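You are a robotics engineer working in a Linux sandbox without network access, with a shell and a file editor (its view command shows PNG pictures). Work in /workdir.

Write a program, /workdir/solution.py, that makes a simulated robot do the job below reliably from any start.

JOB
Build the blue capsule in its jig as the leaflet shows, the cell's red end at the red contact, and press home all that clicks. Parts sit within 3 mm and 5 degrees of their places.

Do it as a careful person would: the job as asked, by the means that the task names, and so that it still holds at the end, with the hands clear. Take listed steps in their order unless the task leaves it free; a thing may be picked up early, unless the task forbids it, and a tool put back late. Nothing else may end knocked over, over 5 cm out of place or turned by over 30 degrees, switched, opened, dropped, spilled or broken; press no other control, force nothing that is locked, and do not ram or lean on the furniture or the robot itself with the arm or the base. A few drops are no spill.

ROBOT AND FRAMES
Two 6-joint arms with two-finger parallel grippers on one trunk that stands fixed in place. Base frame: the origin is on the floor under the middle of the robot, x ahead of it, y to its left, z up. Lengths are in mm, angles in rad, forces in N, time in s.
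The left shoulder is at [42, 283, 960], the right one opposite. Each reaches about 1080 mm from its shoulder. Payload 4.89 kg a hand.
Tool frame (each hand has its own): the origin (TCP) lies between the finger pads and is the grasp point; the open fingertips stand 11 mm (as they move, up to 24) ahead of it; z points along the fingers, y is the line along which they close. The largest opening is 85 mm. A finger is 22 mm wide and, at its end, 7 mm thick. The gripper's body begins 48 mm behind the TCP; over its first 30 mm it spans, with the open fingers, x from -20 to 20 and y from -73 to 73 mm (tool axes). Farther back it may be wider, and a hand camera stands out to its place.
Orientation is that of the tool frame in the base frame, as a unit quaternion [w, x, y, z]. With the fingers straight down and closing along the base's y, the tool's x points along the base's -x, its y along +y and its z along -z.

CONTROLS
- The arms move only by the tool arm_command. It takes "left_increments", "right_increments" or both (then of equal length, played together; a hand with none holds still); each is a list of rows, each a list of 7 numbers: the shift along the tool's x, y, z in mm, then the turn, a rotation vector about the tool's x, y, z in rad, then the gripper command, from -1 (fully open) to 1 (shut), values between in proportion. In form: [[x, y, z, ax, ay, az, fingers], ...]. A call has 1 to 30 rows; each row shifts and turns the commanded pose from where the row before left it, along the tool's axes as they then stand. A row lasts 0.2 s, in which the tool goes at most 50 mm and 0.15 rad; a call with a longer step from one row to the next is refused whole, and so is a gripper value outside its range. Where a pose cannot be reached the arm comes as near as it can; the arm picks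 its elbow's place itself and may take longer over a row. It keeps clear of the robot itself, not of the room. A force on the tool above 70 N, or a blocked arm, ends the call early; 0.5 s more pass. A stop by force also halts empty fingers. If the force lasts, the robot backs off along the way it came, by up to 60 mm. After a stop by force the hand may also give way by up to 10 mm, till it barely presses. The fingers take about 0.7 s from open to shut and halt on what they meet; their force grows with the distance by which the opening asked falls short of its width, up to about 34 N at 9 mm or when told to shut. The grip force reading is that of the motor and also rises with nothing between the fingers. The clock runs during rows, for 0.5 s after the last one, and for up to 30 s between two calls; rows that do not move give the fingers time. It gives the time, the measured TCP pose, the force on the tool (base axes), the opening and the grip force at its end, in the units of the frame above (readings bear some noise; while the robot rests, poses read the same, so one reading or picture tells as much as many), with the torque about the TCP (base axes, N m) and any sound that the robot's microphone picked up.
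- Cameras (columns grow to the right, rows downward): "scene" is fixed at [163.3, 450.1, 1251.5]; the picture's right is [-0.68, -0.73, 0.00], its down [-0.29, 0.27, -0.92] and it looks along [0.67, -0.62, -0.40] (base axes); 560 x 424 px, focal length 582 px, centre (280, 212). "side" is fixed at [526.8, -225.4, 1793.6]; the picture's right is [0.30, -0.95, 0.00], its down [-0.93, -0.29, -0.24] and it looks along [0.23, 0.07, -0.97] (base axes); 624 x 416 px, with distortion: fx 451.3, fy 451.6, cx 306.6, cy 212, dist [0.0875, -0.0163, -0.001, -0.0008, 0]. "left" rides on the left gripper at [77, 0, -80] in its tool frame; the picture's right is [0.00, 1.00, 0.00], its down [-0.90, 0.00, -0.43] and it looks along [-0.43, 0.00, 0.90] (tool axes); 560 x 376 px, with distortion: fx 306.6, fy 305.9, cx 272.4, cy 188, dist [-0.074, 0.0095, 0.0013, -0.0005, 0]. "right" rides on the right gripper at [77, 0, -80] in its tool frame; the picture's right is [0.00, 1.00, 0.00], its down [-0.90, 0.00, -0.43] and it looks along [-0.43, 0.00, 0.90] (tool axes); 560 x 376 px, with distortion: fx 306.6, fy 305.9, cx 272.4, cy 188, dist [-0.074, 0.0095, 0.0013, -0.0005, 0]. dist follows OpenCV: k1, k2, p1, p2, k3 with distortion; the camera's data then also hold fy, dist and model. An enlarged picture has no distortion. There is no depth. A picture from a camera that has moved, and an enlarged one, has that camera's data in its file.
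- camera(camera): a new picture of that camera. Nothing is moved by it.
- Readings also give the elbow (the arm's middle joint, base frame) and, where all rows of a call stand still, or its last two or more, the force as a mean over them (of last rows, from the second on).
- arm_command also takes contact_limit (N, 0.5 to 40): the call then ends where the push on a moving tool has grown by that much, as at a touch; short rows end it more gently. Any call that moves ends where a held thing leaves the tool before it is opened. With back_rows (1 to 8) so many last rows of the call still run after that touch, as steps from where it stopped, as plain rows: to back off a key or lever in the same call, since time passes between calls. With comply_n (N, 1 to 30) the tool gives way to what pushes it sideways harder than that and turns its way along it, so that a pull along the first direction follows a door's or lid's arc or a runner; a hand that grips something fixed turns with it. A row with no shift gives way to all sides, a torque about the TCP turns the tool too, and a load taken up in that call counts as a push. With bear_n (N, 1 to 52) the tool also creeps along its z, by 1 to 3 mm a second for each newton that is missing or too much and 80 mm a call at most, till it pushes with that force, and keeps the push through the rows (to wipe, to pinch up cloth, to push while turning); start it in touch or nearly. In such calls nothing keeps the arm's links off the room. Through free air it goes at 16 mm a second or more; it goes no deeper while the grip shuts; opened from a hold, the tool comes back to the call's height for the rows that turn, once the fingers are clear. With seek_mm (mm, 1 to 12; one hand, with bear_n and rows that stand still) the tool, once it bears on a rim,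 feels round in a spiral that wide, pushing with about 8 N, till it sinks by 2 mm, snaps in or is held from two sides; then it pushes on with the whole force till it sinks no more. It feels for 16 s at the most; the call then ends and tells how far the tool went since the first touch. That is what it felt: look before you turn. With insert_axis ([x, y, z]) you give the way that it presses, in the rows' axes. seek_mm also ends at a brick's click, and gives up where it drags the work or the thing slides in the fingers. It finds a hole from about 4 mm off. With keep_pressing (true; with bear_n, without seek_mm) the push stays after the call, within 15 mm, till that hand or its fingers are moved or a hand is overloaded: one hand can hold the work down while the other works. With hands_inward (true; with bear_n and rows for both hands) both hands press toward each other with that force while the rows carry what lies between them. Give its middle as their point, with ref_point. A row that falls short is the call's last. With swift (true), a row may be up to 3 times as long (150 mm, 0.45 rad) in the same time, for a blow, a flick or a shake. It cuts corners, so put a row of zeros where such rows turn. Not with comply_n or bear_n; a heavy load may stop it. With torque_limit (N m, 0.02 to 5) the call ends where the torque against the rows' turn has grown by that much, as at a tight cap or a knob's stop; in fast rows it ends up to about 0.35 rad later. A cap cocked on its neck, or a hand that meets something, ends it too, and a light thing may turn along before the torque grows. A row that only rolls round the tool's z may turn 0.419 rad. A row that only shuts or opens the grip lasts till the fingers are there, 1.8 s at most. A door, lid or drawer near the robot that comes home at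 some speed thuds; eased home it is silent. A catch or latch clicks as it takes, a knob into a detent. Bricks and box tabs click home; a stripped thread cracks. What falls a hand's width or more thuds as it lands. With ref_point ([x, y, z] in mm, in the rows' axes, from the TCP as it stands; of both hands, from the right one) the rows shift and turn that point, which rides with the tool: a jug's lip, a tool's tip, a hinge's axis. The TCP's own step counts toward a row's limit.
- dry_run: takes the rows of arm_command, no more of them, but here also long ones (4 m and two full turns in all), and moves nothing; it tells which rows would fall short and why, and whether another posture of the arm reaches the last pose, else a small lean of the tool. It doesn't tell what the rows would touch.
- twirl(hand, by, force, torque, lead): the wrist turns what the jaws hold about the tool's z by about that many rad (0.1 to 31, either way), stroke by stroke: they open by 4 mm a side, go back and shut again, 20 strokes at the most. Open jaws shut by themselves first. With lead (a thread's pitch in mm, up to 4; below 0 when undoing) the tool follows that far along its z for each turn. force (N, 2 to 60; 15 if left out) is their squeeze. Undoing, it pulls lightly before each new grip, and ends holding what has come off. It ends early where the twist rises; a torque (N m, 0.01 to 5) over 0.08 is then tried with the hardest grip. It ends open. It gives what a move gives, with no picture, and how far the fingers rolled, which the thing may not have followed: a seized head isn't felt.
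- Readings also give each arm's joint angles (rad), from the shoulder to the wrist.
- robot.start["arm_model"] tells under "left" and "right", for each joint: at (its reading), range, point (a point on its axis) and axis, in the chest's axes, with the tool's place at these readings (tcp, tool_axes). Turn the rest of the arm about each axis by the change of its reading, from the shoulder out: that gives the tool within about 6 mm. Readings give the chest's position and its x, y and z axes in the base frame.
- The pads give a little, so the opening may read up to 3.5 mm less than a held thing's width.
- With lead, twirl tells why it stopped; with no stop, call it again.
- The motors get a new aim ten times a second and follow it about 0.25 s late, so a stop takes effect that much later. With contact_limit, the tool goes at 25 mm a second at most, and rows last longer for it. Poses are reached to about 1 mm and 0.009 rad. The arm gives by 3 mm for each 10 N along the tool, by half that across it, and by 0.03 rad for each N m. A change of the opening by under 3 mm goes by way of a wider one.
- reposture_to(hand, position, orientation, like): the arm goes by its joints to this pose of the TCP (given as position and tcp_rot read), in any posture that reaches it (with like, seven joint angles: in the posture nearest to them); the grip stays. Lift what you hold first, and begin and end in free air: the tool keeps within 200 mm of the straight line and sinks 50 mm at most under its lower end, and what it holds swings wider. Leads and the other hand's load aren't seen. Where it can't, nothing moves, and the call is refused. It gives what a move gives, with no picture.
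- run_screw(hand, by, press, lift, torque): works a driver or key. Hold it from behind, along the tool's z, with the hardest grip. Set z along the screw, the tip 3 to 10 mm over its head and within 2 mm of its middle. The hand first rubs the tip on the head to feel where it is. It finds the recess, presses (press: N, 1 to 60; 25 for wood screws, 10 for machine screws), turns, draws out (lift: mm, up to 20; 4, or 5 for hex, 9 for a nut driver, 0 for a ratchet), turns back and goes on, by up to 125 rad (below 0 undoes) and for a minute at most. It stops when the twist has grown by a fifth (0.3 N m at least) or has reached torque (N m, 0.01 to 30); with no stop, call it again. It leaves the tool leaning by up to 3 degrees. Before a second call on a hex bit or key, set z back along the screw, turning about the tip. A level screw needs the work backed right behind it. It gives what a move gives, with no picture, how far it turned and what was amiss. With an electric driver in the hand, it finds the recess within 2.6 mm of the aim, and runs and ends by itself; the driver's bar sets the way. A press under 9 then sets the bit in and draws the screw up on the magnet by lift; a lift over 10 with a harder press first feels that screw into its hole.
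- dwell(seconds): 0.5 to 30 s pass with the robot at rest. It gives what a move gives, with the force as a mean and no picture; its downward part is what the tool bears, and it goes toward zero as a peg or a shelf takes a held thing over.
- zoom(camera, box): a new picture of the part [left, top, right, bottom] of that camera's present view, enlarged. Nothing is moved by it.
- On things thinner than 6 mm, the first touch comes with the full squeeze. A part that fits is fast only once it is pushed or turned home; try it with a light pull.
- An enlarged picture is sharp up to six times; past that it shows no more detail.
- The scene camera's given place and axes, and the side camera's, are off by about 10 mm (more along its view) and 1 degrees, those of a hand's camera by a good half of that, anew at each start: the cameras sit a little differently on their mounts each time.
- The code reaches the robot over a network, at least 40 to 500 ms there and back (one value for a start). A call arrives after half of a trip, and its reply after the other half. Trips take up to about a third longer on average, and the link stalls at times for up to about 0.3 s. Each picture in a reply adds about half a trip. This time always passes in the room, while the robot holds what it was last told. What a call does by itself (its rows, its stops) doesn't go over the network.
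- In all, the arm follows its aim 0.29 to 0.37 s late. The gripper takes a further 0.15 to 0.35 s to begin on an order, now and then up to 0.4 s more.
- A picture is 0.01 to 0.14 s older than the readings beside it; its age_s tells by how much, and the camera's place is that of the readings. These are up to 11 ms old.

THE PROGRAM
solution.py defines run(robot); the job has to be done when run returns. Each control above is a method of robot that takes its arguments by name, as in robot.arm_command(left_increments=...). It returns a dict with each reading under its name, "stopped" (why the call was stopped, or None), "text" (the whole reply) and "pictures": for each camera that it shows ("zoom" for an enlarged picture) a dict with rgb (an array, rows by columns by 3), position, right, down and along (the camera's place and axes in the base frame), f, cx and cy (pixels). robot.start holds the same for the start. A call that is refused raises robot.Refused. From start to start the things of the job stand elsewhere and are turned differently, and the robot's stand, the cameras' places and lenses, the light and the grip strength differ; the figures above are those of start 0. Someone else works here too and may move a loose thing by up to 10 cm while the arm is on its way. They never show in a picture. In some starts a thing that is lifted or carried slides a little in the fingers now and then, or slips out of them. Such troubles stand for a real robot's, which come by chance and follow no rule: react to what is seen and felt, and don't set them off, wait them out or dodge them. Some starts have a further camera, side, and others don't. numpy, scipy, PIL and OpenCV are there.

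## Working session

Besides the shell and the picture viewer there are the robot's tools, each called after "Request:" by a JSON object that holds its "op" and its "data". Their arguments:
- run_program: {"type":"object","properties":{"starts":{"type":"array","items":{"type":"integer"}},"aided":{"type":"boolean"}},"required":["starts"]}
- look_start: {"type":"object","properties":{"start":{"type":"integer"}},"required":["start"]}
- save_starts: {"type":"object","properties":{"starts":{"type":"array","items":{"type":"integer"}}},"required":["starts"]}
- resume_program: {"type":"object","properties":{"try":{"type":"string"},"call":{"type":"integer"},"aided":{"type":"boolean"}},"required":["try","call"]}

Start 0 reads:
clock: 0.0
left_position: [565.7, 218.2, 1051.2]
left_tcp_rot: [0.0, 0.0, 1.0, 0.0]
left_wrist_force: [0.0, 0.6, -0.3]
left_wrist_torque: [0.0, 0.02, -0.01]
left_width: 85.2
left_grasp_force: 0.0
left_joint angles: [0.131, 0.108, 0.0, 1.691, 1.799, 1.571, 0.131]
left_elbow: [106.5, 406.9, 1381.7]
right_position: [508.6, -235.6, 1079.9]
right_tcp_rot: [0.0, 0.0, 1.0, 0.0]
right_wrist_force: [0.2, 0.9, -0.5]
right_wrist_torque: [-0.03, -0.01, -0.01]
right_width: 85.3
right_grasp_force: 0.1
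right_joint angles: [0.11, -0.049, 0.0, 1.78, 1.731, 1.571, 0.112]
right_elbow: [39.6, -416.0, 1385.3]
chest position: [0.0, 0.0, 960.1]
chest axes: [[1.0, -0.0004, 0.0], [0.0004, 1.0, 0.0], [0.0, 0.0, 1.0]]
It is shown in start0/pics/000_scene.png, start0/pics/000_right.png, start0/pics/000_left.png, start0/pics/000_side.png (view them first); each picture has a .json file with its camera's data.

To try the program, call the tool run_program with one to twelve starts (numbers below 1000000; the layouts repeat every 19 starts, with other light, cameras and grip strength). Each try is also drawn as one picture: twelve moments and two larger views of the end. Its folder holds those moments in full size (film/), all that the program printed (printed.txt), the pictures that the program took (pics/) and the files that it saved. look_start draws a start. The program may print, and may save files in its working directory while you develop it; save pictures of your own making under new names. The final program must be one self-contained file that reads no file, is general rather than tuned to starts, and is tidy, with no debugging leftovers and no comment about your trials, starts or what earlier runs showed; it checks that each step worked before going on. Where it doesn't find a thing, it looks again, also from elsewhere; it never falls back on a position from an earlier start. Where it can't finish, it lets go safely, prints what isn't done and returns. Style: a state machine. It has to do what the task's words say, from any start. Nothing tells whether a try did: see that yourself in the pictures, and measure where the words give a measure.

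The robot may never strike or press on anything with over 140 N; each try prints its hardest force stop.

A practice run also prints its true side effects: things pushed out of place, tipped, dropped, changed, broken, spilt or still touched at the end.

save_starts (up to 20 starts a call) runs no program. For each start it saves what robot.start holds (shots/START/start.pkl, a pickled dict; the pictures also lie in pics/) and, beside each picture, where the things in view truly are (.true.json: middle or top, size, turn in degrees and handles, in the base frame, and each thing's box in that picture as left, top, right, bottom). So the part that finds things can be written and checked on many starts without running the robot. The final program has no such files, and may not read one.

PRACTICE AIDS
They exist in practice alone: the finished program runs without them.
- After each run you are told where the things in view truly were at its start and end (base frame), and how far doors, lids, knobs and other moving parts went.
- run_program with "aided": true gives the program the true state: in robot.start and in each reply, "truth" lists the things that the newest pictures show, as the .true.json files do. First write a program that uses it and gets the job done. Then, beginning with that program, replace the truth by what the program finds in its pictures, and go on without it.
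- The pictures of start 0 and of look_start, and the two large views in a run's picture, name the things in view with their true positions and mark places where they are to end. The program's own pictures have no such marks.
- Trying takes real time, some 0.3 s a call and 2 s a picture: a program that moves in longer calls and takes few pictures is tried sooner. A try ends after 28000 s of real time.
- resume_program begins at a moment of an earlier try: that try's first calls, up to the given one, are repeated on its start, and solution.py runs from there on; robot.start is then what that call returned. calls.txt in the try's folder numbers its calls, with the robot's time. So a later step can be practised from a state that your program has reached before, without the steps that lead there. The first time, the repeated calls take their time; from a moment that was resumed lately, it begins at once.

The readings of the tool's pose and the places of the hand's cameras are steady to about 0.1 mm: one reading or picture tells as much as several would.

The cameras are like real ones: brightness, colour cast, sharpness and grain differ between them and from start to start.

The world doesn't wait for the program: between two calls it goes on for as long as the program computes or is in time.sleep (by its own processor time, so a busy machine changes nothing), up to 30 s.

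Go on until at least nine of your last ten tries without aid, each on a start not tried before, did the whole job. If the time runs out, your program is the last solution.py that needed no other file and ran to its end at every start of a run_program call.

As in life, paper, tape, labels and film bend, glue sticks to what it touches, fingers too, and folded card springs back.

```bash
cd /workdir; ls -laR . | head -50; for f in start0/pics/*.json; do echo $f; cat $f; echo; done; nproc; python3 -V; pip list 2>/dev/null
```

```text
.:
total 16
drwxr-xr-x  4 agent agent 4096 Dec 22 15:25 .
drwxr-xr-x 22 root  root  4096 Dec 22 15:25 ..
drwxr-xr-x  2 agent agent 4096 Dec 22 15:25 pics
drwxr-xr-x  3 agent agent 4096 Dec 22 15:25 start0

./pics:
total 8
drwxr-xr-x 2 agent agent 4096 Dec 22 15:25 .
drwxr-xr-x 4 agent agent 4096 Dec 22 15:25 ..

./start0:
total 12
drwxr-xr-x 3 agent agent 4096 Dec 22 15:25 .
drwxr-xr-x 4 agent agent 4096 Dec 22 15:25 ..
drwxr-xr-x 2 agent agent 4096 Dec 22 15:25 pics

./start0/pics:
total 1172
drwxr-xr-x 2 agent agent   4096 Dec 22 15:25 .
drwxr-xr-x 3 agent agent   4096 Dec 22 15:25 ..
-rw-r--r-- 1 agent agent    272 Jan  1  1970 000_left.json
-rw-r--r-- 1 agent agent 239420 Jan  1  1970 000_left.png
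-rw-r--r-- 1 agent agent    271 Jan  1  1970 000_right.json
-rw-r--r-- 1 agent agent 249024 Jan  1  1970 000_right.png
-rw-r--r-- 1 agent agent    197 Jan  1  1970 000_scene.json
-rw-r--r-- 1 agent agent 335911 Jan  1  1970 000_scene.png
-rw-r--r-- 1 agent agent    273 Jan  1  1970 000_side.json
-rw-r--r-- 1 agent agent 342902 Jan  1  1970 000_side.png
start0/pics/000_left.json
{"position": [489.0, 217.6, 1130.8], "right": [0.0002, 1.0, -0.0005], "down": [0.9028, 0.0001, 0.4301], "along": [0.4301, -0.0005, -0.9028], "f": 306.6, "cx": 272.4, "cy": 188.0, "fy": 305.9, "dist": [-0.074, 0.0095, 0.0013, -0.0005, 0], "model": "radial", "age_s": 0.036}
start0/pics/000_right.json
{"position": [432.4, -234.9, 1159.6], "right": [0.0002, 1.0, -0.0004], "down": [0.9028, -0.0, 0.4301], "along": [0.4301, -0.0004, -0.9028], "f": 306.6, "cx": 272.4, "cy": 188.0, "fy": 305.9, "dist": [-0.074, 0.0095, 0.0013, -0.0005, 0], "model": "radial", "age_s": 0.051}
start0/pics/000_scene.json
{"position": [163.3, 450.1, 1251.5], "right": [-0.6787, -0.7344, 0.0], "down": [-0.2949, 0.2725, -0.9159], "along": [0.6726, -0.6216, -0.4015], "f": 582.5, "cx": 280.0, "cy": 212.0, "age_s": 0.046}
start0/pics/000_side.json
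{"position": [526.8, -225.4, 1793.6], "right": [0.2968, -0.9549, 0.0], "down": [-0.928, -0.2884, -0.2357], "along": [0.2251, 0.07, -0.9718], "f": 451.3, "cx": 306.6, "cy": 212.0, "fy": 451.6, "dist": [0.0875, -0.0163, -0.001, -0.0008, 0], "model": "radial", "age_s": 0.041}
2
Python 3.13.15
```

View /workdir/start0/pics/000_scene.png

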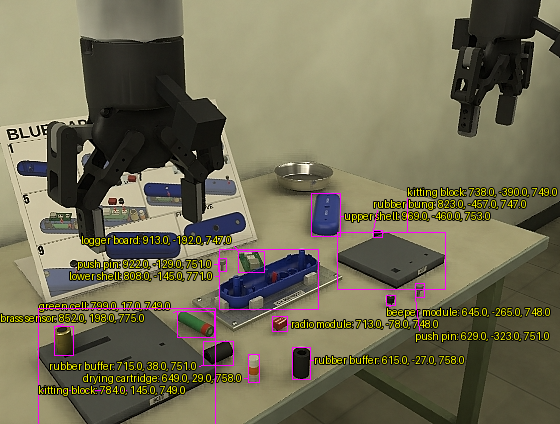

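View /workdir/start0/pics/000_right.png

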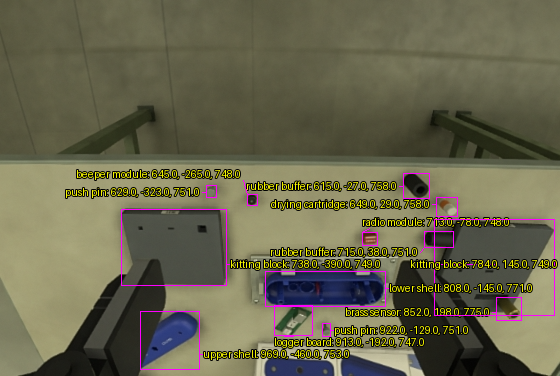

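View /workdir/start0/pics/000_left.png

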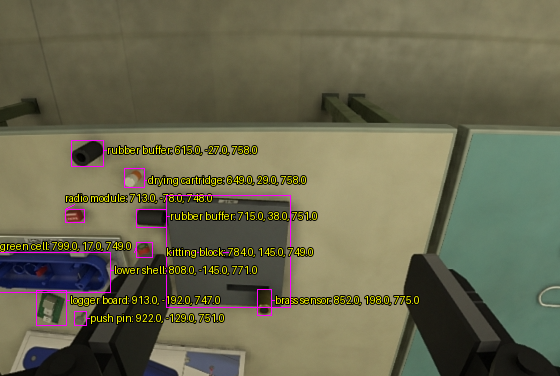

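View /workdir/start0/pics/000_side.png

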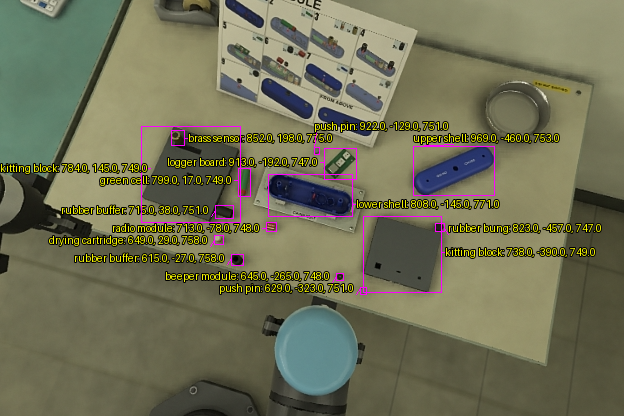

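Request:
{"op": "save_starts", "data": {"starts": [0,1,2,3,4,5,6,7,8,9,10,11,12,13,14,15,16,17,18]}}

```text
shots/0: start.pkl, pics/000_scene.true.json, pics/000_right.true.json, pics/000_left.true.json, pics/000_side.true.json
shots/1: start.pkl, pics/000_scene.true.json, pics/000_right.true.json, pics/000_left.true.json, pics/000_side.true.json
shots/2: start.pkl, pics/000_scene.true.json, pics/000_right.true.json, pics/000_left.true.json, pics/000_side.true.json
shots/3: start.pkl, pics/000_scene.true.json, pics/000_right.true.json, pics/000_left.true.json, pics/000_side.true.json
shots/4: start.pkl, pics/000_scene.true.json, pics/000_right.true.json, pics/000_left.true.json, pics/000_side.true.json
shots/5: start.pkl, pics/000_scene.true.json, pics/000_right.true.json, pics/000_left.true.json, pics/000_side.true.json
shots/6: start.pkl, pics/000_scene.true.json, pics/000_right.true.json, pics/000_left.true.json, pics/000_side.true.json
shots/7: start.pkl, pics/000_scene.true.json, pics/000_right.true.json, pics/000_left.true.json, pics/000_side.true.json
shots/8: start.pkl, pics/000_scene.true.json, pics/000_right.true.json, pics/000_left.true.json, pics/000_side.true.json
shots/9: start.pkl, pics/000_scene.true.json, pics/000_right.true.json, pics/000_left.true.json, pics/000_side.true.json
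shots/10: start.pkl, pics/000_scene.true.json, pics/000_right.true.json, pics/000_left.true.json, pics/000_side.true.json
shots/11: start.pkl, pics/000_scene.true.json, pics/000_right.true.json, pics/000_left.true.json, pics/000_side.true.json
shots/12: start.pkl, pics/000_scene.true.json, pics/000_right.true.json, pics/000_left.true.json, pics/000_side.true.json
shots/13: start.pkl, pics/000_scene.true.json, pics/000_right.true.json, pics/000_left.true.json, pics/000_side.true.json
shots/14: start.pkl, pics/000_scene.true.json, pics/000_right.true.json, pics/000_left.true.json, pics/000_side.true.json
shots/15: start.pkl, pics/000_scene.true.json, pics/000_right.true.json, pics/000_left.true.json, pics/000_side.true.json
shots/16: start.pkl, pics/000_scene.true.json, pics/000_right.true.json, pics/000_left.true.json, pics/000_side.true.json
shots/17: start.pkl, pics/000_scene.true.json, pics/000_right.true.json, pics/000_left.true.json, pics/000_side.true.json
shots/18: start.pkl, pics/000_scene.true.json, pics/000_right.true.json, pics/000_left.true.json, pics/000_side.true.json
```

```bash
cd /workdir; ls -R shots | head -40; cat shots/0/pics/*side.true.json; python3 -c "
import pickle,cv2,scipy,numpy
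print(cv2.__version__,scipy.__version__,numpy.__version__)
d=pickle.load(open('shots/0/start.pkl','rb'))
for k,v in d.items():
    if k!='pictures': print(k,v)
print({k:list(v.keys()) for k,v in d['pictures'].items()})
"; free -g; python3 -c "import torch"; python3 -c "import numba"; which gcc cc g++
```

```text
shots:
0
1
10
11
12
13
14
15
16
17
18
2
3
4
5
6
7
8
9

shots/0:
pics
start.pkl

shots/0/pics:
000_left.json
000_left.png
000_left.true.json
000_right.json
000_right.png
000_right.true.json
000_scene.json
000_scene.png
000_scene.true.json
000_side.json
000_side.png
000_side.true.json

shots/1:
{"time_s": 0.0, "things": [{"name": "rubber buffer", "centre": [615.0, -27.0, 758.0], "size": [23.0, 23.0, 36.0], "yaw": 18.0, "tilt": 0, "foot_top_z": [740.0, 776.0], "box": [231, 254, 243, 265]}, {"name": "rubber buffer", "centre": [715.0, 38.0, 751.0], "size": [23.0, 23.0, 36.0], "yaw": -3.0, "tilt": 90, "foot_top_z": [737.0, 765.0], "box": [215, 205, 233, 218]}, {"name": "brass sensor", "centre": [852.0, 198.0, 775.0], "size": [22.0, 22.0, 34.0], "yaw": 17.0, "tilt": 0, "foot_top_z": [758.0, 792.0], "box": [171, 130, 184, 145]}, {"name": "drying cartridge", "centre": [649.0, 29.0, 758.0], "size": [14.0, 14.0, 36.0], "yaw": 145.0, "tilt": 0, "foot_top_z": [740.0, 776.0], "box": [214, 235, 223, 244]}, {"name": "logger board", "centre": [913.0, -192.0, 747.0], "size": [74.0, 40.0, 14.0], "yaw": -29.0, "tilt": 0, "foot_top_z": [740.0, 754.0], "box": [324, 148, 356, 179]}, {"name": "green cell", "centre": [799.0, 17.0, 749.0], "size": [65.0, 18.0, 18.0], "yaw": -173.0, "tilt": 0, "foot_top_z": [740.0, 758.0], "box": [238, 168, 250, 196]}, {"name": "radio module", "centre": [713.0, -78.0, 748.0], "size": [20.0, 15.0, 16.0], "yaw": -85.0, "tilt": 0, "foot_top_z": [740.0, 757.0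], "box": [266, 222, 276, 231]}, {"name": "beeper module", "centre": [645.0, -265.0, 748.0], "size": [14.0, 14.0, 16.0], "yaw": 18.0, "tilt": 0, "foot_top_z": [740.0, 756.0], "box": [336, 273, 343, 280]}, {"name": "upper shell", "centre": [969.0, -460.0, 753.0], "size": [200.0, 58.0, 26.0], "yaw": -49.0, "tilt": 0, "foot_top_z": [740.0, 766.0], "box": [413, 146, 494, 195]}, {"name": "push pin", "centre": [922.0, -129.0, 751.0], "size": [14.0, 14.0, 22.0], "yaw": 17.0, "tilt": 0, "foot_top_z": [740.0, 762.0], "box": [314, 147, 319, 154]}, {"name": "push pin", "centre": [629.0, -323.0, 751.0], "size": [14.0, 14.0, 22.0], "yaw": 170.0, "tilt": 0, "foot_top_z": [740.0, 762.0], "box": [360, 287, 366, 294]}, {"name": "rubber bung", "centre": [823.0, -457.0, 747.0], "size": [19.0, 19.0, 14.0], "yaw": -17.0, "tilt": 0, "foot_top_z": [740.0, 755.0], "box": [435, 223, 444, 231]}, {"name": "kitting block", "centre": [784.0, 145.0, 749.0], "size": [170.0, 190.0, 18.0], "yaw": -93.0, "tilt": 0, "foot_top_z": [740.0, 758.0], "box": [141, 126, 240, 222]}, {"name": "kitting block", "centre": [738.0, -390.0, 749.0], "size": [150.0, 140.0, 18.0], "yaw": -90.0, "tilt": 0, "foot_top_z": [740.0, 758.0], "box": [363, 216, 441, 292]}, {"name": "lower shell", "centre": [808.0, -145.0, 771.0], "size": [200.0, 58.0, 47.0], "yaw": -90.0, "tilt": 0, "foot_top_z": [748.0, 795.0], "box": [268, 174, 352, 216]}]}4.12.0 1.16.1 2.3.5
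stopped None
text clock: 0.0
left_position: [565.7, 218.2, 1051.2]
left_tcp_rot: [0.0, 0.0, 1.0, 0.0]
left_wrist_force: [0.0, 0.6, -0.3]
left_wrist_torque: [0.0, 0.02, -0.01]
left_width: 85.2
left_grasp_force: 0.0
left_joint angles: [0.131, 0.108, 0.0, 1.691, 1.799, 1.571, 0.131]
left_elbow: [106.5, 406.9, 1381.7]
right_position: [508.6, -235.6, 1079.9]
right_tcp_rot: [0.0, 0.0, 1.0, 0.0]
right_wrist_force: [0.2, 0.9, -0.5]
right_wrist_torque: [-0.03, -0.01, -0.01]
right_width: 85.3
right_grasp_force: 0.1
right_joint angles: [0.11, -0.049, 0.0, 1.78, 1.731, 1.571, 0.112]
right_elbow: [39.6, -416.0, 1385.3]
chest position: [0.0, 0.0, 960.1]
chest axes: [[1.0, -0.0004, 0.0], [0.0004, 1.0, 0.0], [0.0, 0.0, 1.0]]
clock 0.0
left_position [565.7, 218.2, 1051.2]
left_tcp_rot [0.0, 0.0, 1.0, 0.0]
left_wrist_force [0.0, 0.6, -0.3]
left_wrist_torque [0.0, 0.02, -0.01]
left_width 85.2
left_grasp_force 0.0
left_joint angles [0.131, 0.108, 0.0, 1.691, 1.799, 1.571, 0.131]
left_elbow [106.5, 406.9, 1381.7]
right_position [508.6, -235.6, 1079.9]
right_tcp_rot [0.0, 0.0, 1.0, 0.0]
right_wrist_force [0.2, 0.9, -0.5]
right_wrist_torque [-0.03, -0.01, -0.01]
right_width 85.3
right_grasp_force 0.1
right_joint angles [0.11, -0.049, 0.0, 1.78, 1.731, 1.571, 0.112]
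right_elbow [39.6, -416.0, 1385.3]
chest position [0.0, 0.0, 960.1]
chest axes [[1.0, -0.0004, 0.0], [0.0004, 1.0, 0.0], [0.0, 0.0, 1.0]]
arm_model {'left': {'at': [0.13055, 0.10821, 0.0, 1.6921, 1.80031, 1.5708, 0.1302], 'range': [[-2.96706, 2.96706], [-1.65806, 1.95477], [0.0, 0.0], [0.03491, 2.86234], [-1.15192, 4.76475], [-2.96706, 2.96706], [-3.05433, 3.05433]], 'point': [[60.0, 420.0, 0.0], [42.0, 283.2, 0.0], [42.0, 283.2, 0.0], [104.6, 407.1, 422.5], [483.1, 357.4, 333.3], [466.5, 231.4, 333.3], [565.7, 218.4, 233.3]], 'axis': [[0.0, 0.0, -1.0], [0.1302, 0.9915, 0.0], [0.0, 0.0, 0.0], [0.1302, 0.9915, 0.0], [-0.1302, -0.9915, 0.0], [0.9915, -0.1302, 0.0], [0.0, 0.0001, 1.0]], 'slides': [False, False, False, False, False, False, False], 'tcp': [565.7, 218.4, 91.3], 'tool_axes': [[-1.0, 0.0004, 0.0], [0.0004, 1.0, -0.0001], [0.0, -0.0001, -1.0]]}, 'right': {'at': [0.11083, -0.04852, 0.0, 1.77971, 1.73137, 1.5708, 0.11118], 'range': [[-2.96706, 2.96706], [-1.65806, 1.95477], [0.0, 0.0], [0.03491, 2.86234], [-1.15192, 4.76475], [-2.96706, 2.96706], [-3.05433, 3.05433]], 'point': [[60.0, -420.0, 0.0], [44.8, -282.8, 0.0], [44.8, -282.8, 0.0], [38.8, -415.3, 424.5], [423.4, -372.6, 361.8], [409.3, -246.3, 361.8], [508.7, -235.3, 261.9]], 'axis': [[0.0, 0.0, 1.0], [-0.1105, 0.9939, 0.0], [0.0, 0.0, 0.0], [-0.1105, 0.9939, 0.0], [0.1105, -0.9939, 0.0], [-0.9939, -0.1105, -0.0001], [0.0001, 0.0, -1.0]], 'slides': [False, False, False, False, False, False, False], 'tcp': [508.7, -235.3, 119.8], 'tool_axes': [[-1.0, 0.0004, -0.0001], [0.0004, 1.0, 0.0], [0.0001, 0.0, -1.0]]}}
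{'scene': ['position', 'right', 'down', 'along', 'f', 'cx', 'cy', 'age_s', 'rgb'], 'right': ['position', 'right', 'down', 'along', 'f', 'cx', 'cy', 'fy', 'dist', 'model', 'age_s', 'rgb'], 'left': ['position', 'right', 'down', 'along', 'f', 'cx', 'cy', 'fy', 'dist', 'model', 'age_s', 'rgb'], 'side': ['position', 'right', 'down', 'along', 'f', 'cx', 'cy', 'fy', 'dist', 'model', 'age_s', 'rgb']}
               total        used        free      shared  buff/cache   available
Mem:               3           0           3           0           0           3
Swap:              0           0           0Traceback (most recent call last):
  File "<string>", line 1, in <module>
    import torch
ModuleNotFoundError: No module named 'torch'
Traceback (most recent call last):
  File "<string>", line 1, in <module>
    import numba
ModuleNotFoundError: No module named 'numba'
which: no gcc in (/usr/local/sbin:/usr/local/bin:/usr/sbin:/usr/bin:/sbin:/bin)
which: no cc in (/usr/local/sbin:/usr/local/bin:/usr/sbin:/usr/bin:/sbin:/bin)
which: no g++ in (/usr/local/sbin:/usr/local/bin:/usr/sbin:/usr/bin:/sbin:/bin)
```

```bash
cd /workdir; mkdir -p dev; cat > dev/truth.py <<'E'
import json,glob,pickle
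def truth(s):
    T={}
    for f in glob.glob(f'/workdir/shots/{s}/pics/*.true.json'):
        for t in json.load(open(f))['things']:
            T.setdefault((t['name'],tuple(t['centre'])),dict(t,cams=[]))['cams'].append(f.split('_')[-1].split('.')[0])
    return [T[k] for k in sorted(T)]
if __name__=='__main__':
  for s in range(19):
    d=pickle.load(open(f'/workdir/shots/{s}/start.pkl','rb'))
    print('==',s,d['left_position'],d['right_position'],d['chest position'],d['pictures']['scene']['position'])
    print('; '.join(f"{t['name']} {[int(x) for x in t['centre']]} y{t['yaw']:.0f}"+(f" t{t['tilt']}" if t['tilt'] else '')+(f" {t['size']}" if 'block' in t['name'] and s<3 else '') for t in truth(s)))
E
python3 dev/truth.py
```

```text
== 0 [565.7, 218.2, 1051.2] [508.6, -235.6, 1079.9] [0.0, 0.0, 960.1] [ 163.3  450.1 1251.5]
beeper module [645, -265, 748] y18; brass sensor [852, 198, 775] y17; drying cartridge [649, 29, 758] y145; green cell [799, 17, 749] y-173; kitting block [738, -390, 749] y-90 [150.0, 140.0, 18.0]; kitting block [784, 145, 749] y-93 [170.0, 190.0, 18.0]; logger board [913, -192, 747] y-29; lower shell [808, -145, 771] y-90; push pin [629, -323, 751] y170; push pin [922, -129, 751] y17; radio module [713, -78, 748] y-85; rubber buffer [615, -27, 758] y18; rubber buffer [715, 38, 751] y-3 t90; rubber bung [823, -457, 747] y-17; upper shell [969, -460, 753] y-49
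== 1 [569.0, 305.9, 1028.6] [594.4, -194.7, 1061.7] [0.1, -0.1, 960.0] [ 550.1 -911.  1103.6]
beeper module [928, -176, 748] y-76; brass sensor [775, 289, 757] y-112; drying cartridge [800, 38, 758] y-95; green cell [892, 56, 749] y-111; kitting block [691, -332, 749] y-82 [150.0, 140.0, 18.0]; kitting block [787, 172, 749] y-89 [170.0, 190.0, 18.0]; logger board [624, -292, 765] y-172; lower shell [808, -95, 771] y-90; push pin [706, -63, 751] y147; push pin [716, -460, 751] y-176; radio module [922, -28, 748] y-120; rubber buffer [694, 57, 758] y-89; rubber buffer [820, 296, 758] y-39; rubber bung [925, -233, 747] y73; upper shell [914, -421, 753] y-167
== 2 [538.1, 156.0, 992.2] [667.4, -384.3, 1022.8] [-0.1, 0.2, 960.1] [ 471.1 -979.8 1187.6]
beeper module [717, -83, 748] y103; brass sensor [647, 117, 757] y33; drying cartridge [905, -107, 747] y75 t90; green cell [932, 181, 749] y-110; kitting block [738, -390, 749] y-90 [150.0, 140.0, 18.0]; kitting block [784, 144, 749] y-81 [170.0, 190.0, 18.0]; logger board [932, -199, 747] y89; lower shell [808, -145, 771] y-90; push pin [702, -142, 751] y87; push pin [947, -273, 751] y-107; radio module [652, 58, 748] y-102; rubber buffer [678, -43, 758] y-123; rubber buffer [864, 58, 758] y37; rubber bung [700, -263, 747] y-56; upper shell [875, -397, 753] y-96
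== 3 [531.6, 178.3, 1049.9] [540.4, -339.6, 1003.1] [-0.1, 0.1, 959.9] [ 283.1  646.2 1094.4]
beeper module [703, -246, 748] y-117; brass sensor [824, 9, 757] y143; drying cartridge [681, 28, 758] y-21; green cell [798, 271, 749] y-48 t11; kitting block [781, 161, 749] y-102; kitting block [788, -390, 749] y-90; logger board [763, -202, 747] y-2; lower shell [858, -145, 771] y-90; push pin [775, -131, 751] y107; push pin [1000, -209, 751] y24; radio module [780, -50, 748] y-41; rubber buffer [916, 206, 751] y80 t90; rubber buffer [935, -116, 758] y-113; rubber bung [661, -364, 747] y119; upper shell [970, -384, 753] y-92
== 4 [658.4, 327.1, 1076.9] [510.5, -231.3, 1075.8] [-0.1, -0.2, 960.2] [ 120.3 -703.6 1285.5]
beeper module [819, -523, 748] y-38; brass sensor [794, -6, 757] y-57; drying cartridge [677, 122, 758] y174; green cell [633, 6, 749] y49; kitting block [738, -390, 749] y-90; kitting block [838, 113, 749] y-88; logger board [627, -341, 747] y68; lower shell [808, -145, 771] y-90; push pin [714, -486, 751] y160; push pin [878, 203, 756] y164 t3; radio module [883, -138, 748] y-17; rubber buffer [915, -53, 758] y140; rubber buffer [915, -7, 758] y-173; rubber bung [621, -436, 747] y-150; upper shell [881, -388, 753] y-103
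== 5 [597.7, 196.6, 1084.9] [677.3, -382.4, 1016.0] [0.1, 0.2, 959.9] [ 503.3  589.2 1274.9]
beeper module [793, -498, 760] y-22 t5; brass sensor [872, 232, 751] y-18 t90; drying cartridge [866, 36, 776] y-115; green cell [766, -79, 749] y175; kitting block [828, -423, 749] y-94; logger board [894, -562, 747] y175; lower shell [908, -195, 771] y-90; push pin [781, -219, 751] y-99; push pin [969, -377, 751] y-19; radio module [754, -135, 748] y77; rubber buffer [833, 73, 776] y146; rubber buffer [838, -77, 758] y59; rubber bung [773, -275, 747] y111; upper shell [1065, -416, 753] y-116
== 6 [642.8, 68.6, 1015.9] [546.3, -444.4, 1025.1] [-0.1, -0.0, 960.1] [ 154.2 -907.7 1243.4]
beeper module [820, -507, 748] y76; brass sensor [647, -85, 757] y-48; drying cartridge [927, -143, 758] y50; green cell [857, 152, 749] y83; kitting block [738, -490, 749] y-90; kitting block [807, 7, 749] y-87; logger board [790, -623, 747] y78; lower shell [808, -245, 771] y-90; push pin [682, -610, 751] y45; push pin [910, -269, 751] y6; radio module [937, 46, 748] y31; rubber buffer [632, -217, 758] y55; rubber buffer [680, 12, 752] y-87 t90; rubber bung [725, -337, 747] y30; upper shell [940, -606, 753] y175
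== 7 [616.5, 248.0, 1084.4] [528.2, -187.2, 1083.1] [0.1, 0.0, 960.0] [ 295.6  659.  1152.6]
beeper module [648, -105, 748] y0; brass sensor [812, 294, 757] y-75; drying cartridge [889, 62, 758] y-7; green cell [601, 18, 749] y97; kitting block [726, -380, 749] y-89; kitting block [788, 170, 749] y-90; logger board [733, -321, 765] y-100; lower shell [808, -95, 771] y-90; push pin [912, 167, 751] y-106; push pin [926, -248, 751] y-140; radio module [680, -4, 748] y-169; rubber buffer [648, 68, 758] y-99; rubber buffer [939, -129, 758] y-117; rubber bung [809, -400, 747] y85; upper shell [935, -441, 753] y-132
== 8 [537.8, 408.7, 1000.4] [541.7, -143.7, 1074.2] [0.1, 0.1, 960.2] [ 494.4 -894.1 1241.5]
beeper module [745, -7, 748] y-88; brass sensor [754, -57, 757] y-3; drying cartridge [786, 280, 758] y-28; green cell [698, 16, 749] y-60; logger board [713, -145, 747] y36; push pin [994, -236, 751] y-137; push pin [1059, 171, 751] y46; radio module [921, 285, 748] y-73 t180; rubber buffer [720, 165, 758] y-119; rubber buffer [748, 305, 758] y-178; rubber bung [711, -461, 747] y171; upper shell [954, -391, 753] y77
== 9 [708.0, 319.3, 1031.8] [531.7, -177.7, 997.8] [-0.0, 0.0, 960.1] [  36.4 -716.2 1195.5]
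beeper module [732, -119, 748] y101; brass sensor [704, -183, 757] y-68; drying cartridge [890, 274, 758] y-16; green cell [684, 107, 749] y112 t163; kitting block [738, -340, 749] y-90; kitting block [835, 132, 749] y-96; logger board [858, -480, 747] y-56; lower shell [808, -95, 771] y-90; push pin [640, -117, 751] y-98; push pin [871, -116, 751] y59; radio module [613, -22, 748] y-52; rubber buffer [630, 35, 758] y12; rubber buffer [739, 295, 758] y8; rubber bung [707, -475, 747] y165; upper shell [892, -278, 753] y-93
== 10 [644.6, 350.5, 1083.5] [575.0, -210.4, 1043.5] [-0.0, 0.1, 960.1] [ 160.   658.9 1092.6]
beeper module [617, -356, 748] y34; brass sensor [648, 325, 757] y-48; drying cartridge [744, 49, 758] y167; green cell [904, 36, 749] y-133 t156; kitting block [738, -290, 749] y-90; kitting block [814, 263, 749] y-93; logger board [710, -105, 747] y-63; lower shell [808, -45, 771] y-90; push pin [645, 253, 751] y-106; push pin [935, -371, 751] y-107; radio module [905, -29, 748] y-138; rubber buffer [691, -13, 758] y119; rubber buffer [701, 253, 758] y149; rubber bung [638, -216, 747] y-73; upper shell [931, -209, 753] y-79
== 11 [613.0, 337.6, 1082.3] [525.8, -193.8, 1092.2] [-0.1, -0.2, 960.0] [ 206.2  606.1 1186.7]
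beeper module [641, -253, 748] y-19; brass sensor [876, 339, 757] y166; drying cartridge [714, 19, 747] y88 t90; green cell [687, 66, 749] y135; kitting block [738, -290, 749] y-90; kitting block [846, 203, 749] y-86; logger board [717, -148, 751] y-52 t7; push pin [612, -3, 751] y-143; push pin [904, 17, 751] y-107; radio module [847, 101, 747] y144 t90; rubber buffer [663, 332, 758] y77; rubber buffer [934, 252, 776] y-102; rubber bung [941, -150, 747] y-103; upper shell [916, -310, 753] y-115
== 12 [625.8, 289.4, 988.6] [618.2, -198.5, 1025.2] [-0.0, -0.0, 960.0] [  643.2 -1032.2  1070.3]
beeper module [969, -321, 748] y-167; brass sensor [745, -242, 757] y-76; drying cartridge [707, 126, 758] y75; green cell [712, -104, 749] y-24; kitting block [788, -390, 749] y-90; kitting block [838, 120, 749] y-90; logger board [851, -542, 747] y-79; lower shell [858, -145, 771] y-90; push pin [720, -180, 751] y-78; push pin [765, 7, 751] y-53; radio module [759, 222, 748] y167; rubber buffer [926, 105, 776] y170; rubber buffer [973, 115, 758] y-9; rubber bung [769, -294, 747] y25; upper shell [989, -426, 753] y0
== 13 [534.4, 169.4, 1013.5] [627.1, -232.4, 1007.4] [-0.1, -0.1, 959.9] [ 337.9 -914.3 1138.8]
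beeper module [793, -149, 748] y-151; brass sensor [735, 58, 751] y115 t90; drying cartridge [721, 165, 776] y144; green cell [938, -88, 753] y-21 t11; kitting block [744, -387, 749] y-89; kitting block [816, 160, 749] y-65; logger board [752, -414, 765] y-70; lower shell [858, -145, 771] y-90; push pin [686, -213, 751] y-140; push pin [800, -263, 750] y134 t37; radio module [984, -29, 748] y141; rubber buffer [802, 114, 776] y37; rubber buffer [853, 118, 776] y65; rubber bung [755, -492, 747] y-162; upper shell [920, -399, 753] y64
== 14 [677.1, 308.4, 1027.7] [680.5, -261.3, 1017.6] [0.0, -0.0, 960.0] [  65.   539.1 1108.3]
beeper module [840, -276, 748] y135; brass sensor [666, 194, 757] y-121; drying cartridge [635, 128, 758] y-129; green cell [941, 259, 749] y-84 t161; kitting block [738, -340, 749] y-90; kitting block [823, 212, 749] y-73; logger board [652, -109, 747] y-177; lower shell [808, -95, 771] y-90; push pin [666, -175, 751] y-166; push pin [747, -34, 751] y-115; radio module [704, -19, 748] y-153; rubber buffer [749, 201, 776] y29; rubber buffer [901, -35, 752] y86 t90; rubber bung [683, -483, 747] y5; upper shell [956, -404, 753] y61
== 15 [534.4, 169.2, 1090.4] [652.2, -450.7, 1017.5] [-0.2, 0.1, 959.9] [  517.4 -1143.5  1244. ]
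beeper module [726, -582, 748] y81; brass sensor [712, -274, 757] y-164; drying cartridge [600, -179, 758] y114; green cell [790, -94, 749] y143 t67; kitting block [716, -466, 749] y-88; logger board [790, -552, 757] y2 t36; lower shell [808, -245, 771] y-90; push pin [660, -279, 751] y-109; push pin [948, -202, 751] y-138; radio module [652, 100, 748] y151; rubber buffer [626, -99, 758] y154; rubber buffer [852, 151, 758] y3; rubber bung [736, -214, 748] y-56 t57; upper shell [920, -597, 753] y87
== 16 [553.8, 84.9, 990.2] [692.9, -415.8, 1004.6] [0.1, 0.1, 959.8] [  412.  -1035.3  1270.2]
beeper module [733, -579, 760] y-20 t1; brass sensor [875, 165, 757] y-18; drying cartridge [819, 121, 758] y49; green cell [794, -143, 749] y127; kitting block [792, -500, 749] y-88; kitting block [888, 20, 749] y-90; logger board [866, -434, 763] y-178 t26; lower shell [908, -245, 771] y-90; push pin [763, -381, 751] y-116; push pin [764, -245, 751] y-155; radio module [900, -92, 748] y-69; rubber buffer [735, -122, 758] y-135; rubber buffer [1039, -260, 758] y-10; rubber bung [937, -492, 747] y51; upper shell [986, -635, 753] y-142
== 17 [603.7, 170.4, 1044.0] [578.1, -334.1, 1031.0] [0.0, -0.1, 960.0] [ 243.7 -883.8 1266.6]
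beeper module [818, -549, 748] y-14; brass sensor [721, -193, 751] y95 t90; drying cartridge [688, 187, 758] y43; green cell [700, -95, 749] y17; kitting block [726, -434, 749] y-73; kitting block [788, 70, 749] y-90; logger board [747, -378, 765] y166; lower shell [808, -195, 771] y-90; push pin [678, -207, 751] y-20 t180; push pin [893, -312, 751] y-60; radio module [871, -49, 748] y-77; rubber buffer [630, 45, 758] y-170; rubber buffer [660, -27, 758] y-97; rubber bung [606, -477, 747] y-122; upper shell [1041, -428, 753] y129
== 18 [553.5, 269.5, 1076.3] [501.0, -251.3, 1085.2] [-0.2, -0.1, 959.9] [ 250.2  575.7 1250.2]
beeper module [925, -113, 748] y-38; brass sensor [760, 48, 757] y-146; drying cartridge [900, 112, 758] y110; green cell [848, 63, 749] y-161 t134; kitting block [738, -340, 749] y-90; kitting block [788, 170, 749] y-90; logger board [699, -125, 747] y136; push pin [621, -161, 751] y-120; push pin [883, -56, 751] y128; radio module [704, -11, 748] y-86; rubber buffer [632, 188, 758] y52; rubber buffer [828, 186, 769] y88 t90; rubber bung [630, -7, 747] y-73; upper shell [799, -493, 753] y-179
```

```bash
cd /workdir; python3 -c "
import cv2,numpy as np
ims=[cv2.imread(f'shots/{s}/pics/000_side.png') for s in range(1,10)]
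print([i.shape for i in ims])
ims=[cv2.resize(i,(624,416)) for i in ims]
cv2.imwrite('dev/m.png',np.vstack([np.hstack(ims[i:i+3]) for i in (0,3,6)]))
"
```

```text
[(416, 624, 3), (416, 624, 3), (416, 624, 3), (416, 624, 3), (416, 624, 3), (416, 624, 3), (416, 624, 3), (416, 624, 3), (416, 624, 3)]
```

View /workdir/dev/m.png

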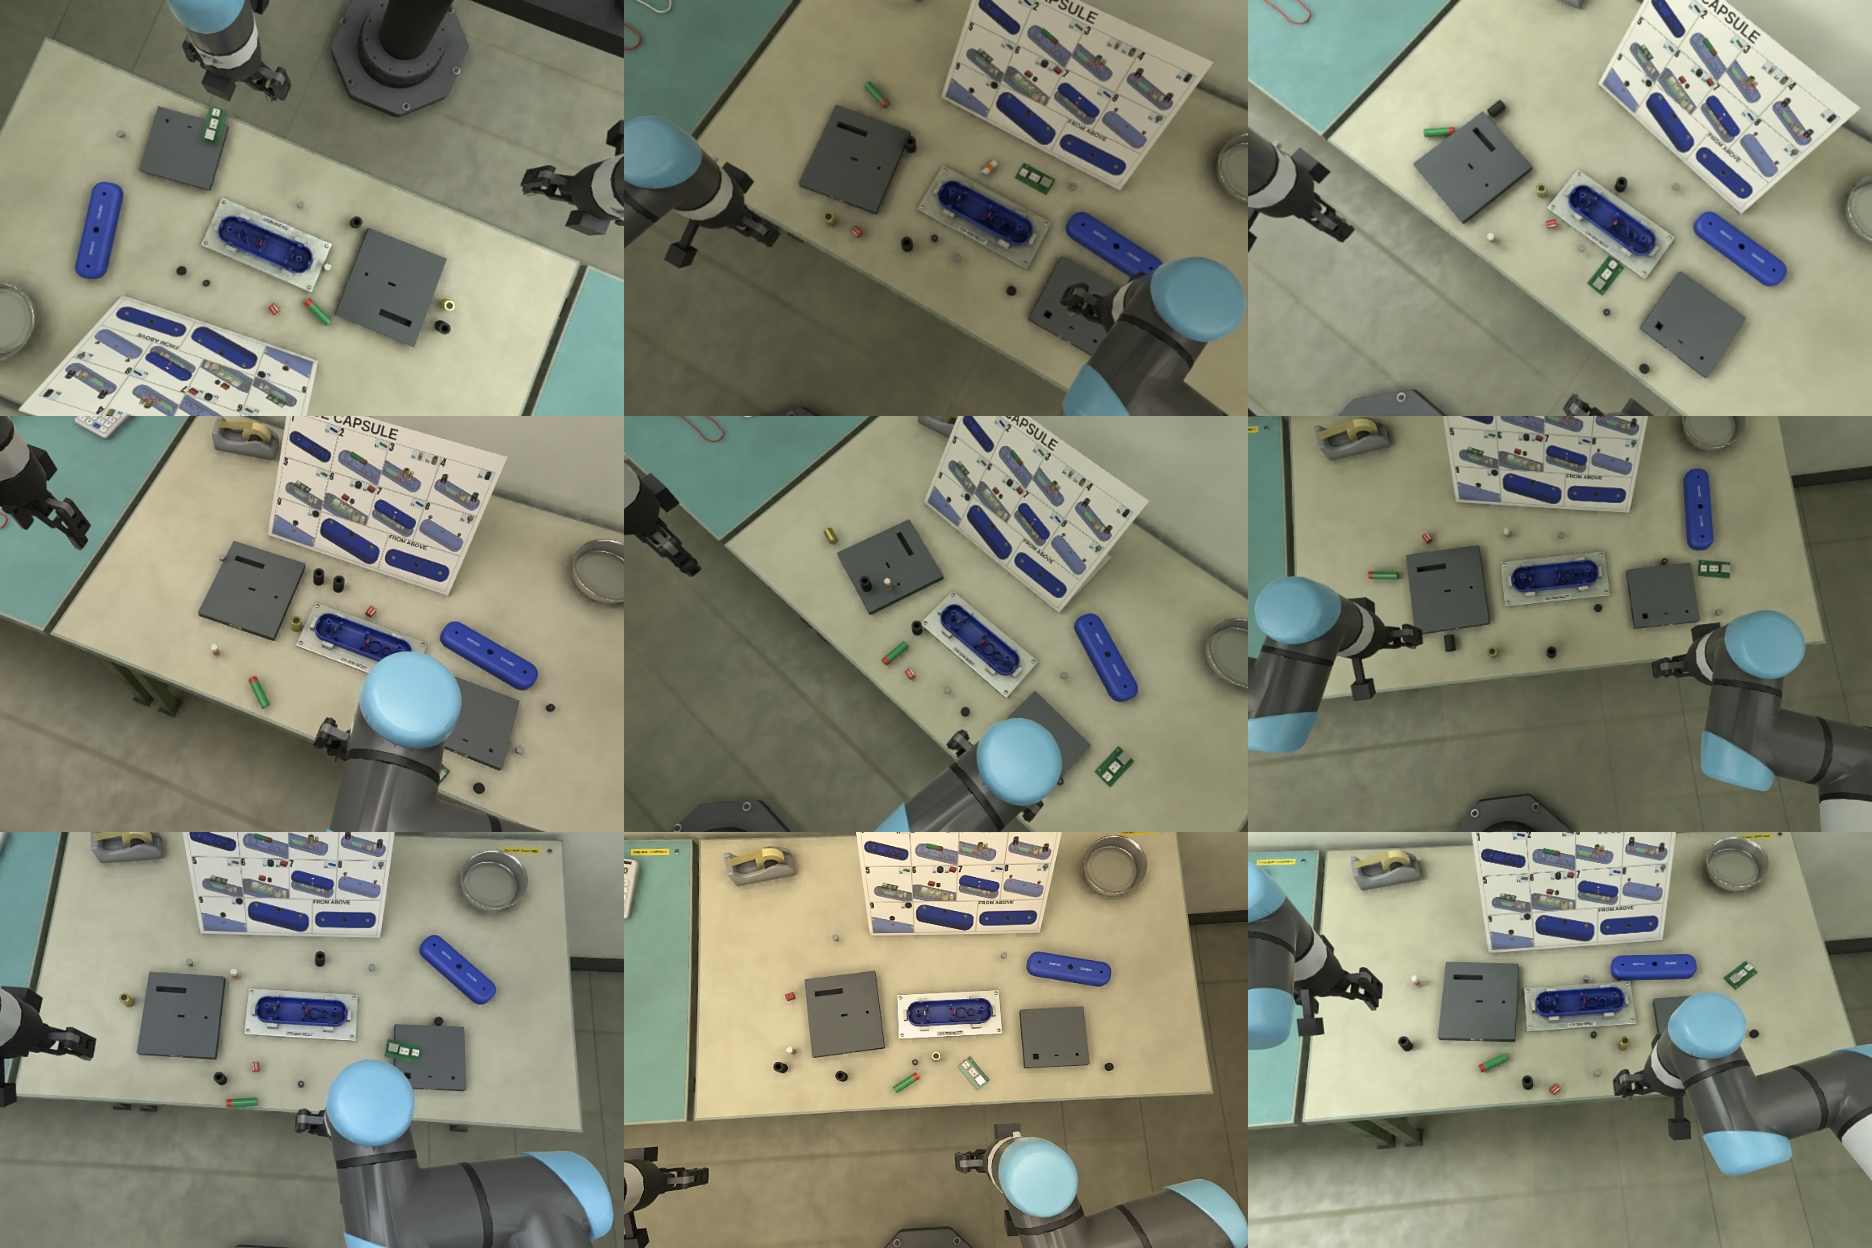

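```bash
cd /workdir; cat > dev/base.py <<'E'
import numpy as np, cv2, pickle, time
from scipy.spatial.transform import Rotation as Rot

def rot_of(q):
    return Rot.from_quat([q[1], q[2], q[3], q[0]]).as_matrix()
def Rz(a): return Rot.from_rotvec([0,0,a]).as_matrix()
def Ry(a): return Rot.from_rotvec([0,a,0]).as_matrix()
def Rx(a): return Rot.from_rotvec([a,0,0]).as_matrix()
DOWN=np.diag([-1.,1,-1])
class Bot:
    def __init__(s,robot):
        s.r=robot; s.last=robot.start; s.grip={'left':-1,'right':-1}; s.n=0
    def pose(s,h):
        return np.array(s.last[h+'_position'],float), rot_of(s.last[h+'_tcp_rot'])
    def move(s,h,p,R=None,step=45,**kw):
        p0,R0=s.pose(h)
        R=R0 if R is None else R
        p=np.array(p,float)
        rv=Rot.from_matrix(R0.T@R).as_rotvec()
        n=max(1,int(np.ceil(max(np.linalg.norm(p-p0)/step,np.linalg.norm(rv)/0.14))))
        rows=[]
        for i in range(n):
            Ri=R0@Rot.from_rotvec(rv*i/n).as_matrix()
            rows.append([*(Ri.T@(p-p0)/n),*(rv/n),s.grip[h]])
        for i in range(0,n,30):
            s.last=s.r.arm_command(**{h+'_increments':[[float(x) for x in r] for r in rows[i:i+30]]},**kw)
            if s.last['stopped']: print('stopped',s.last['stopped']); break
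        return s.last
    def save(s,name,pic):
        cv2.imwrite(name+'.png',pic['rgb'][...,::-1])
        pickle.dump({k:v for k,v in pic.items() if k!='rgb'},open(name+'.pkl','wb'))
def project(c,P):
    d=np.asarray(P,float)-c['position']
    x=d@c['right']/(d@c['along']); y=d@c['down']/(d@c['along'])
    if 'dist' in c and c['dist'] is not None:
        k1,k2,p1,p2,k3=c['dist']; r=x*x+y*y; g=1+k1*r+k2*r*r+k3*r**3
        x,y=x*g+2*p1*x*y+p2*(r+2*x*x), y*g+p1*(r+2*y*y)+2*p2*x*y
    return np.stack([c['cx']+c['f']*x,c['cy']+c.get('fy',c['f'])*y],-1)
E
cat dev/base.py > solution.py; cat >> solution.py <<'E'
def run(robot):
    b=Bot(robot)
    print(robot.start.get('truth'))
    t=time.time()
    r=b.move('right',[700,-145,1000],Ry(-0.6)@DOWN)
    print(r['text'],r['pictures'].keys(),time.time()-t)
    r=robot.camera(camera='right'); c=r['pictures']['right']; print(r['text'],time.time()-t)
    b.save('a',c)
    r=b.move('right',[800,-145,1000],Ry(-1.5)@DOWN)
    r=robot.camera(camera='right'); c=r['pictures']['right']
    b.save('b',c)
    for i,(y,z) in enumerate([(-60,930),(-220,930),(-60,810),(-220,810)]):
        u,v=project(c,[1020+(z-740)*0.5,y,z])
        r=robot.zoom(camera='right',box=[int(u-90),int(v-60),int(u+90),int(v+60)])
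        print(r['text'],r.keys(),time.time()-t,{k:v for k,v in r['pictures']['zoom'].items() if k!='rgb'},r['pictures']['zoom']['rgb'].shape)
        b.save(f'z{i}',r['pictures']['zoom'])
    r=robot.zoom(camera='side',box=[210,0,430,150]); b.save('s',r['pictures']['zoom'])
E
```

```text
(no output)
```

Request:
{"op": "run_program", "data": {"starts": [0], "aided": true}}

```text
start 0: the program crashed; ended at 5 s after 7 calls; force stops 0; side effects: none; picture: runs/002_start0/film.png
truly, at the start (base frame, mm): rubber buffer middle [615.0, -27.0, 758.0], turned 18.0 degrees; rubber buffer middle [715.0, 38.0, 751.0], turned -3.0 degrees; brass sensor middle [852.0, 198.0, 775.0], turned 17.0 degrees; drying cartridge middle [649.0, 29.0, 758.0], turned 145.0 degrees; logger board middle [913.0, -192.0, 747.0], turned -29.0 degrees; green cell middle [799.0, 17.0, 749.0], turned -173.0 degrees; radio module middle [713.0, -78.0, 748.0], turned -85.0 degrees; beeper module middle [645.0, -265.0, 748.0], turned 18.0 degrees; upper shell middle [969.0, -460.0, 753.0], turned -49.0 degrees; push pin middle [922.0, -129.0, 751.0], turned 17.0 degrees; push pin middle [629.0, -323.0, 751.0], turned 170.0 degrees; rubber bung middle [823.0, -457.0, 747.0], turned -17.0 degrees; kitting block middle [784.0, 145.0, 749.0], turned -93.0 degrees; kitting block middle [738.0, -390.0, 749.0], turned -90.0 degrees; lower shell middle [808.0, -145.0, 771.0], turned -90.0 degrees
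truly, at the end (base frame, mm): rubber buffer middle [615.0, -27.0, 758.0], turned 18.0 degrees; rubber buffer middle [715.0, 38.0, 751.0], turned -3.0 degrees; brass sensor middle [852.0, 198.0, 775.0], turned 17.0 degrees; drying cartridge middle [649.0, 29.0, 758.0], turned 145.0 degrees; logger board middle [913.0, -192.0, 747.0], turned -29.0 degrees; green cell middle [799.0, 17.0, 749.0], turned -173.0 degrees; radio module middle [713.0, -78.0, 748.0], turned -85.0 degrees; beeper module middle [645.0, -265.0, 748.0], turned 18.0 degrees; upper shell middle [969.0, -460.0, 753.0], turned -49.0 degrees; push pin middle [922.0, -129.0, 751.0], turned 17.0 degrees; push pin middle [629.0, -323.0, 751.0], turned 170.0 degrees; rubber bung middle [823.0, -457.0, 747.0], turned -17.0 degrees; lower shell middle [808.0, -145.0, 771.0], turned -90.0 degrees; capsule leaflet middle [1088.0, -59.0, 873.0], turned -95.0 degrees; kitting block middle [738.0, -390.0, 749.0], turned -90.0 degrees; kitting block middle [784.0, 145.0, 749.0], turned -93.0 degrees
0, 749.0], 'size': [150.0, 140.0, 18.0], 'yaw': -90.0, 'tilt': 0, 'foot_top_z': [740.0, 758.0]}, {'name': 'lower shell', 'centre': [808.0, -145.0, 771.0], 'size': [200.0, 58.0, 47.0], 'yaw': -90.0, 'tilt': 0, 'foot_top_z': [748.0, 795.0]}]
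clock: 1.9
left_position: [565.6, 218.4, 1051.2]
left_tcp_rot: [0.0, 0.0, 1.0, 0.0]
left_wrist_force: [0.8, 0.6, 0.1]
left_wrist_torque: [-0.01, 0.01, 0.0]
left_width: 85.2
left_grasp_force: 0.0
left_joint angles: [0.131, 0.108, 0.0, 1.691, 1.801, 1.571, 0.131]
left_elbow: [106.5, 406.9, 1381.7]
right_position: [698.7, -143.3, 999.8]
right_tcp_rot: [0.293, 0.002, 0.956, -0.002]
right_wrist_force: [-0.1, -0.4, 0.2]
right_wrist_torque: [0.03, 0.0, 0.0]
right_width: 85.3
right_grasp_force: 0.0
right_joint angles: [0.269, 0.351, 0.0, 1.796, 2.724, 1.724, 0.227]
right_elbow: [199.3, -374.1, 1359.7]
right joints allow a turn about the tool's z of: [2.793, -3.142]
chest position: [0.0, 0.1, 960.1]
chest axes: [[1.0, 0.0001, 0.0], [-0.0001, 1.0, -0.0001], [0.0, 0.0001, 1.0]] dict_keys([]) 1.208503007888794
taken 2.3736023902893066
2.91 times; it has an f, cx and cy of its own dict_keys(['stopped', 'text', '2.91 times; it has an f, cx and cy of its own', 'truth', 'pictures']) 6.1472954750061035 {'position': array([ 717.9, -146. ,  929.1]), 'right': array([-0.0087,  1.    , -0.0013]), 'down': array([-0.3705, -0.002 ,  0.9289]), 'along': array([0.9288, 0.0086, 0.3705]), 'f': 891.0, 'cx': 75.9, 'cy': 548.0, 'age_s': 0.026} (375, 560, 3)
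2.91 times; it has an f, cx and cy of its own dict_keys(['stopped', 'text', '2.91 times; it has an f, cx and cy of its own', 'truth', 'pictures']) 6.85898232460022 {'position': array([ 718. , -146. ,  929.1]), 'right': array([-0.0087,  1.    , -0.0013]), 'down': array([-0.3707, -0.002 ,  0.9288]), 'along': array([0.9287, 0.0086, 0.3707]), 'f': 892.3, 'cx': 476.9, 'cy': 551.1, 'age_s': 0.025} (375, 560, 3)
Traceback (most recent call last):
  File "solution.py", line 52, in run
    r=robot.zoom(camera='right',box=[int(u-90),int(v-60),int(u+90),int(v+60)])
Refused: -123 is not a number from 0 to 376
```

Request:
{"op": "save_starts", "data": {"starts": [19,20,32,34,38,1015]}}

```text
shots/19: start.pkl, pics/000_scene.true.json, pics/000_right.true.json, pics/000_left.true.json, pics/000_side.true.json
shots/20: start.pkl, pics/000_scene.true.json, pics/000_right.true.json, pics/000_left.true.json, pics/000_side.true.json
shots/32: start.pkl, pics/000_scene.true.json, pics/000_right.true.json, pics/000_left.true.json, pics/000_side.true.json
shots/34: start.pkl, pics/000_scene.true.json, pics/000_right.true.json, pics/000_left.true.json, pics/000_side.true.json
shots/38: start.pkl, pics/000_scene.true.json, pics/000_right.true.json, pics/000_left.true.json, pics/000_side.true.json
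shots/1015: start.pkl, pics/000_scene.true.json, pics/000_right.true.json, pics/000_left.true.json, pics/000_side.true.json
```

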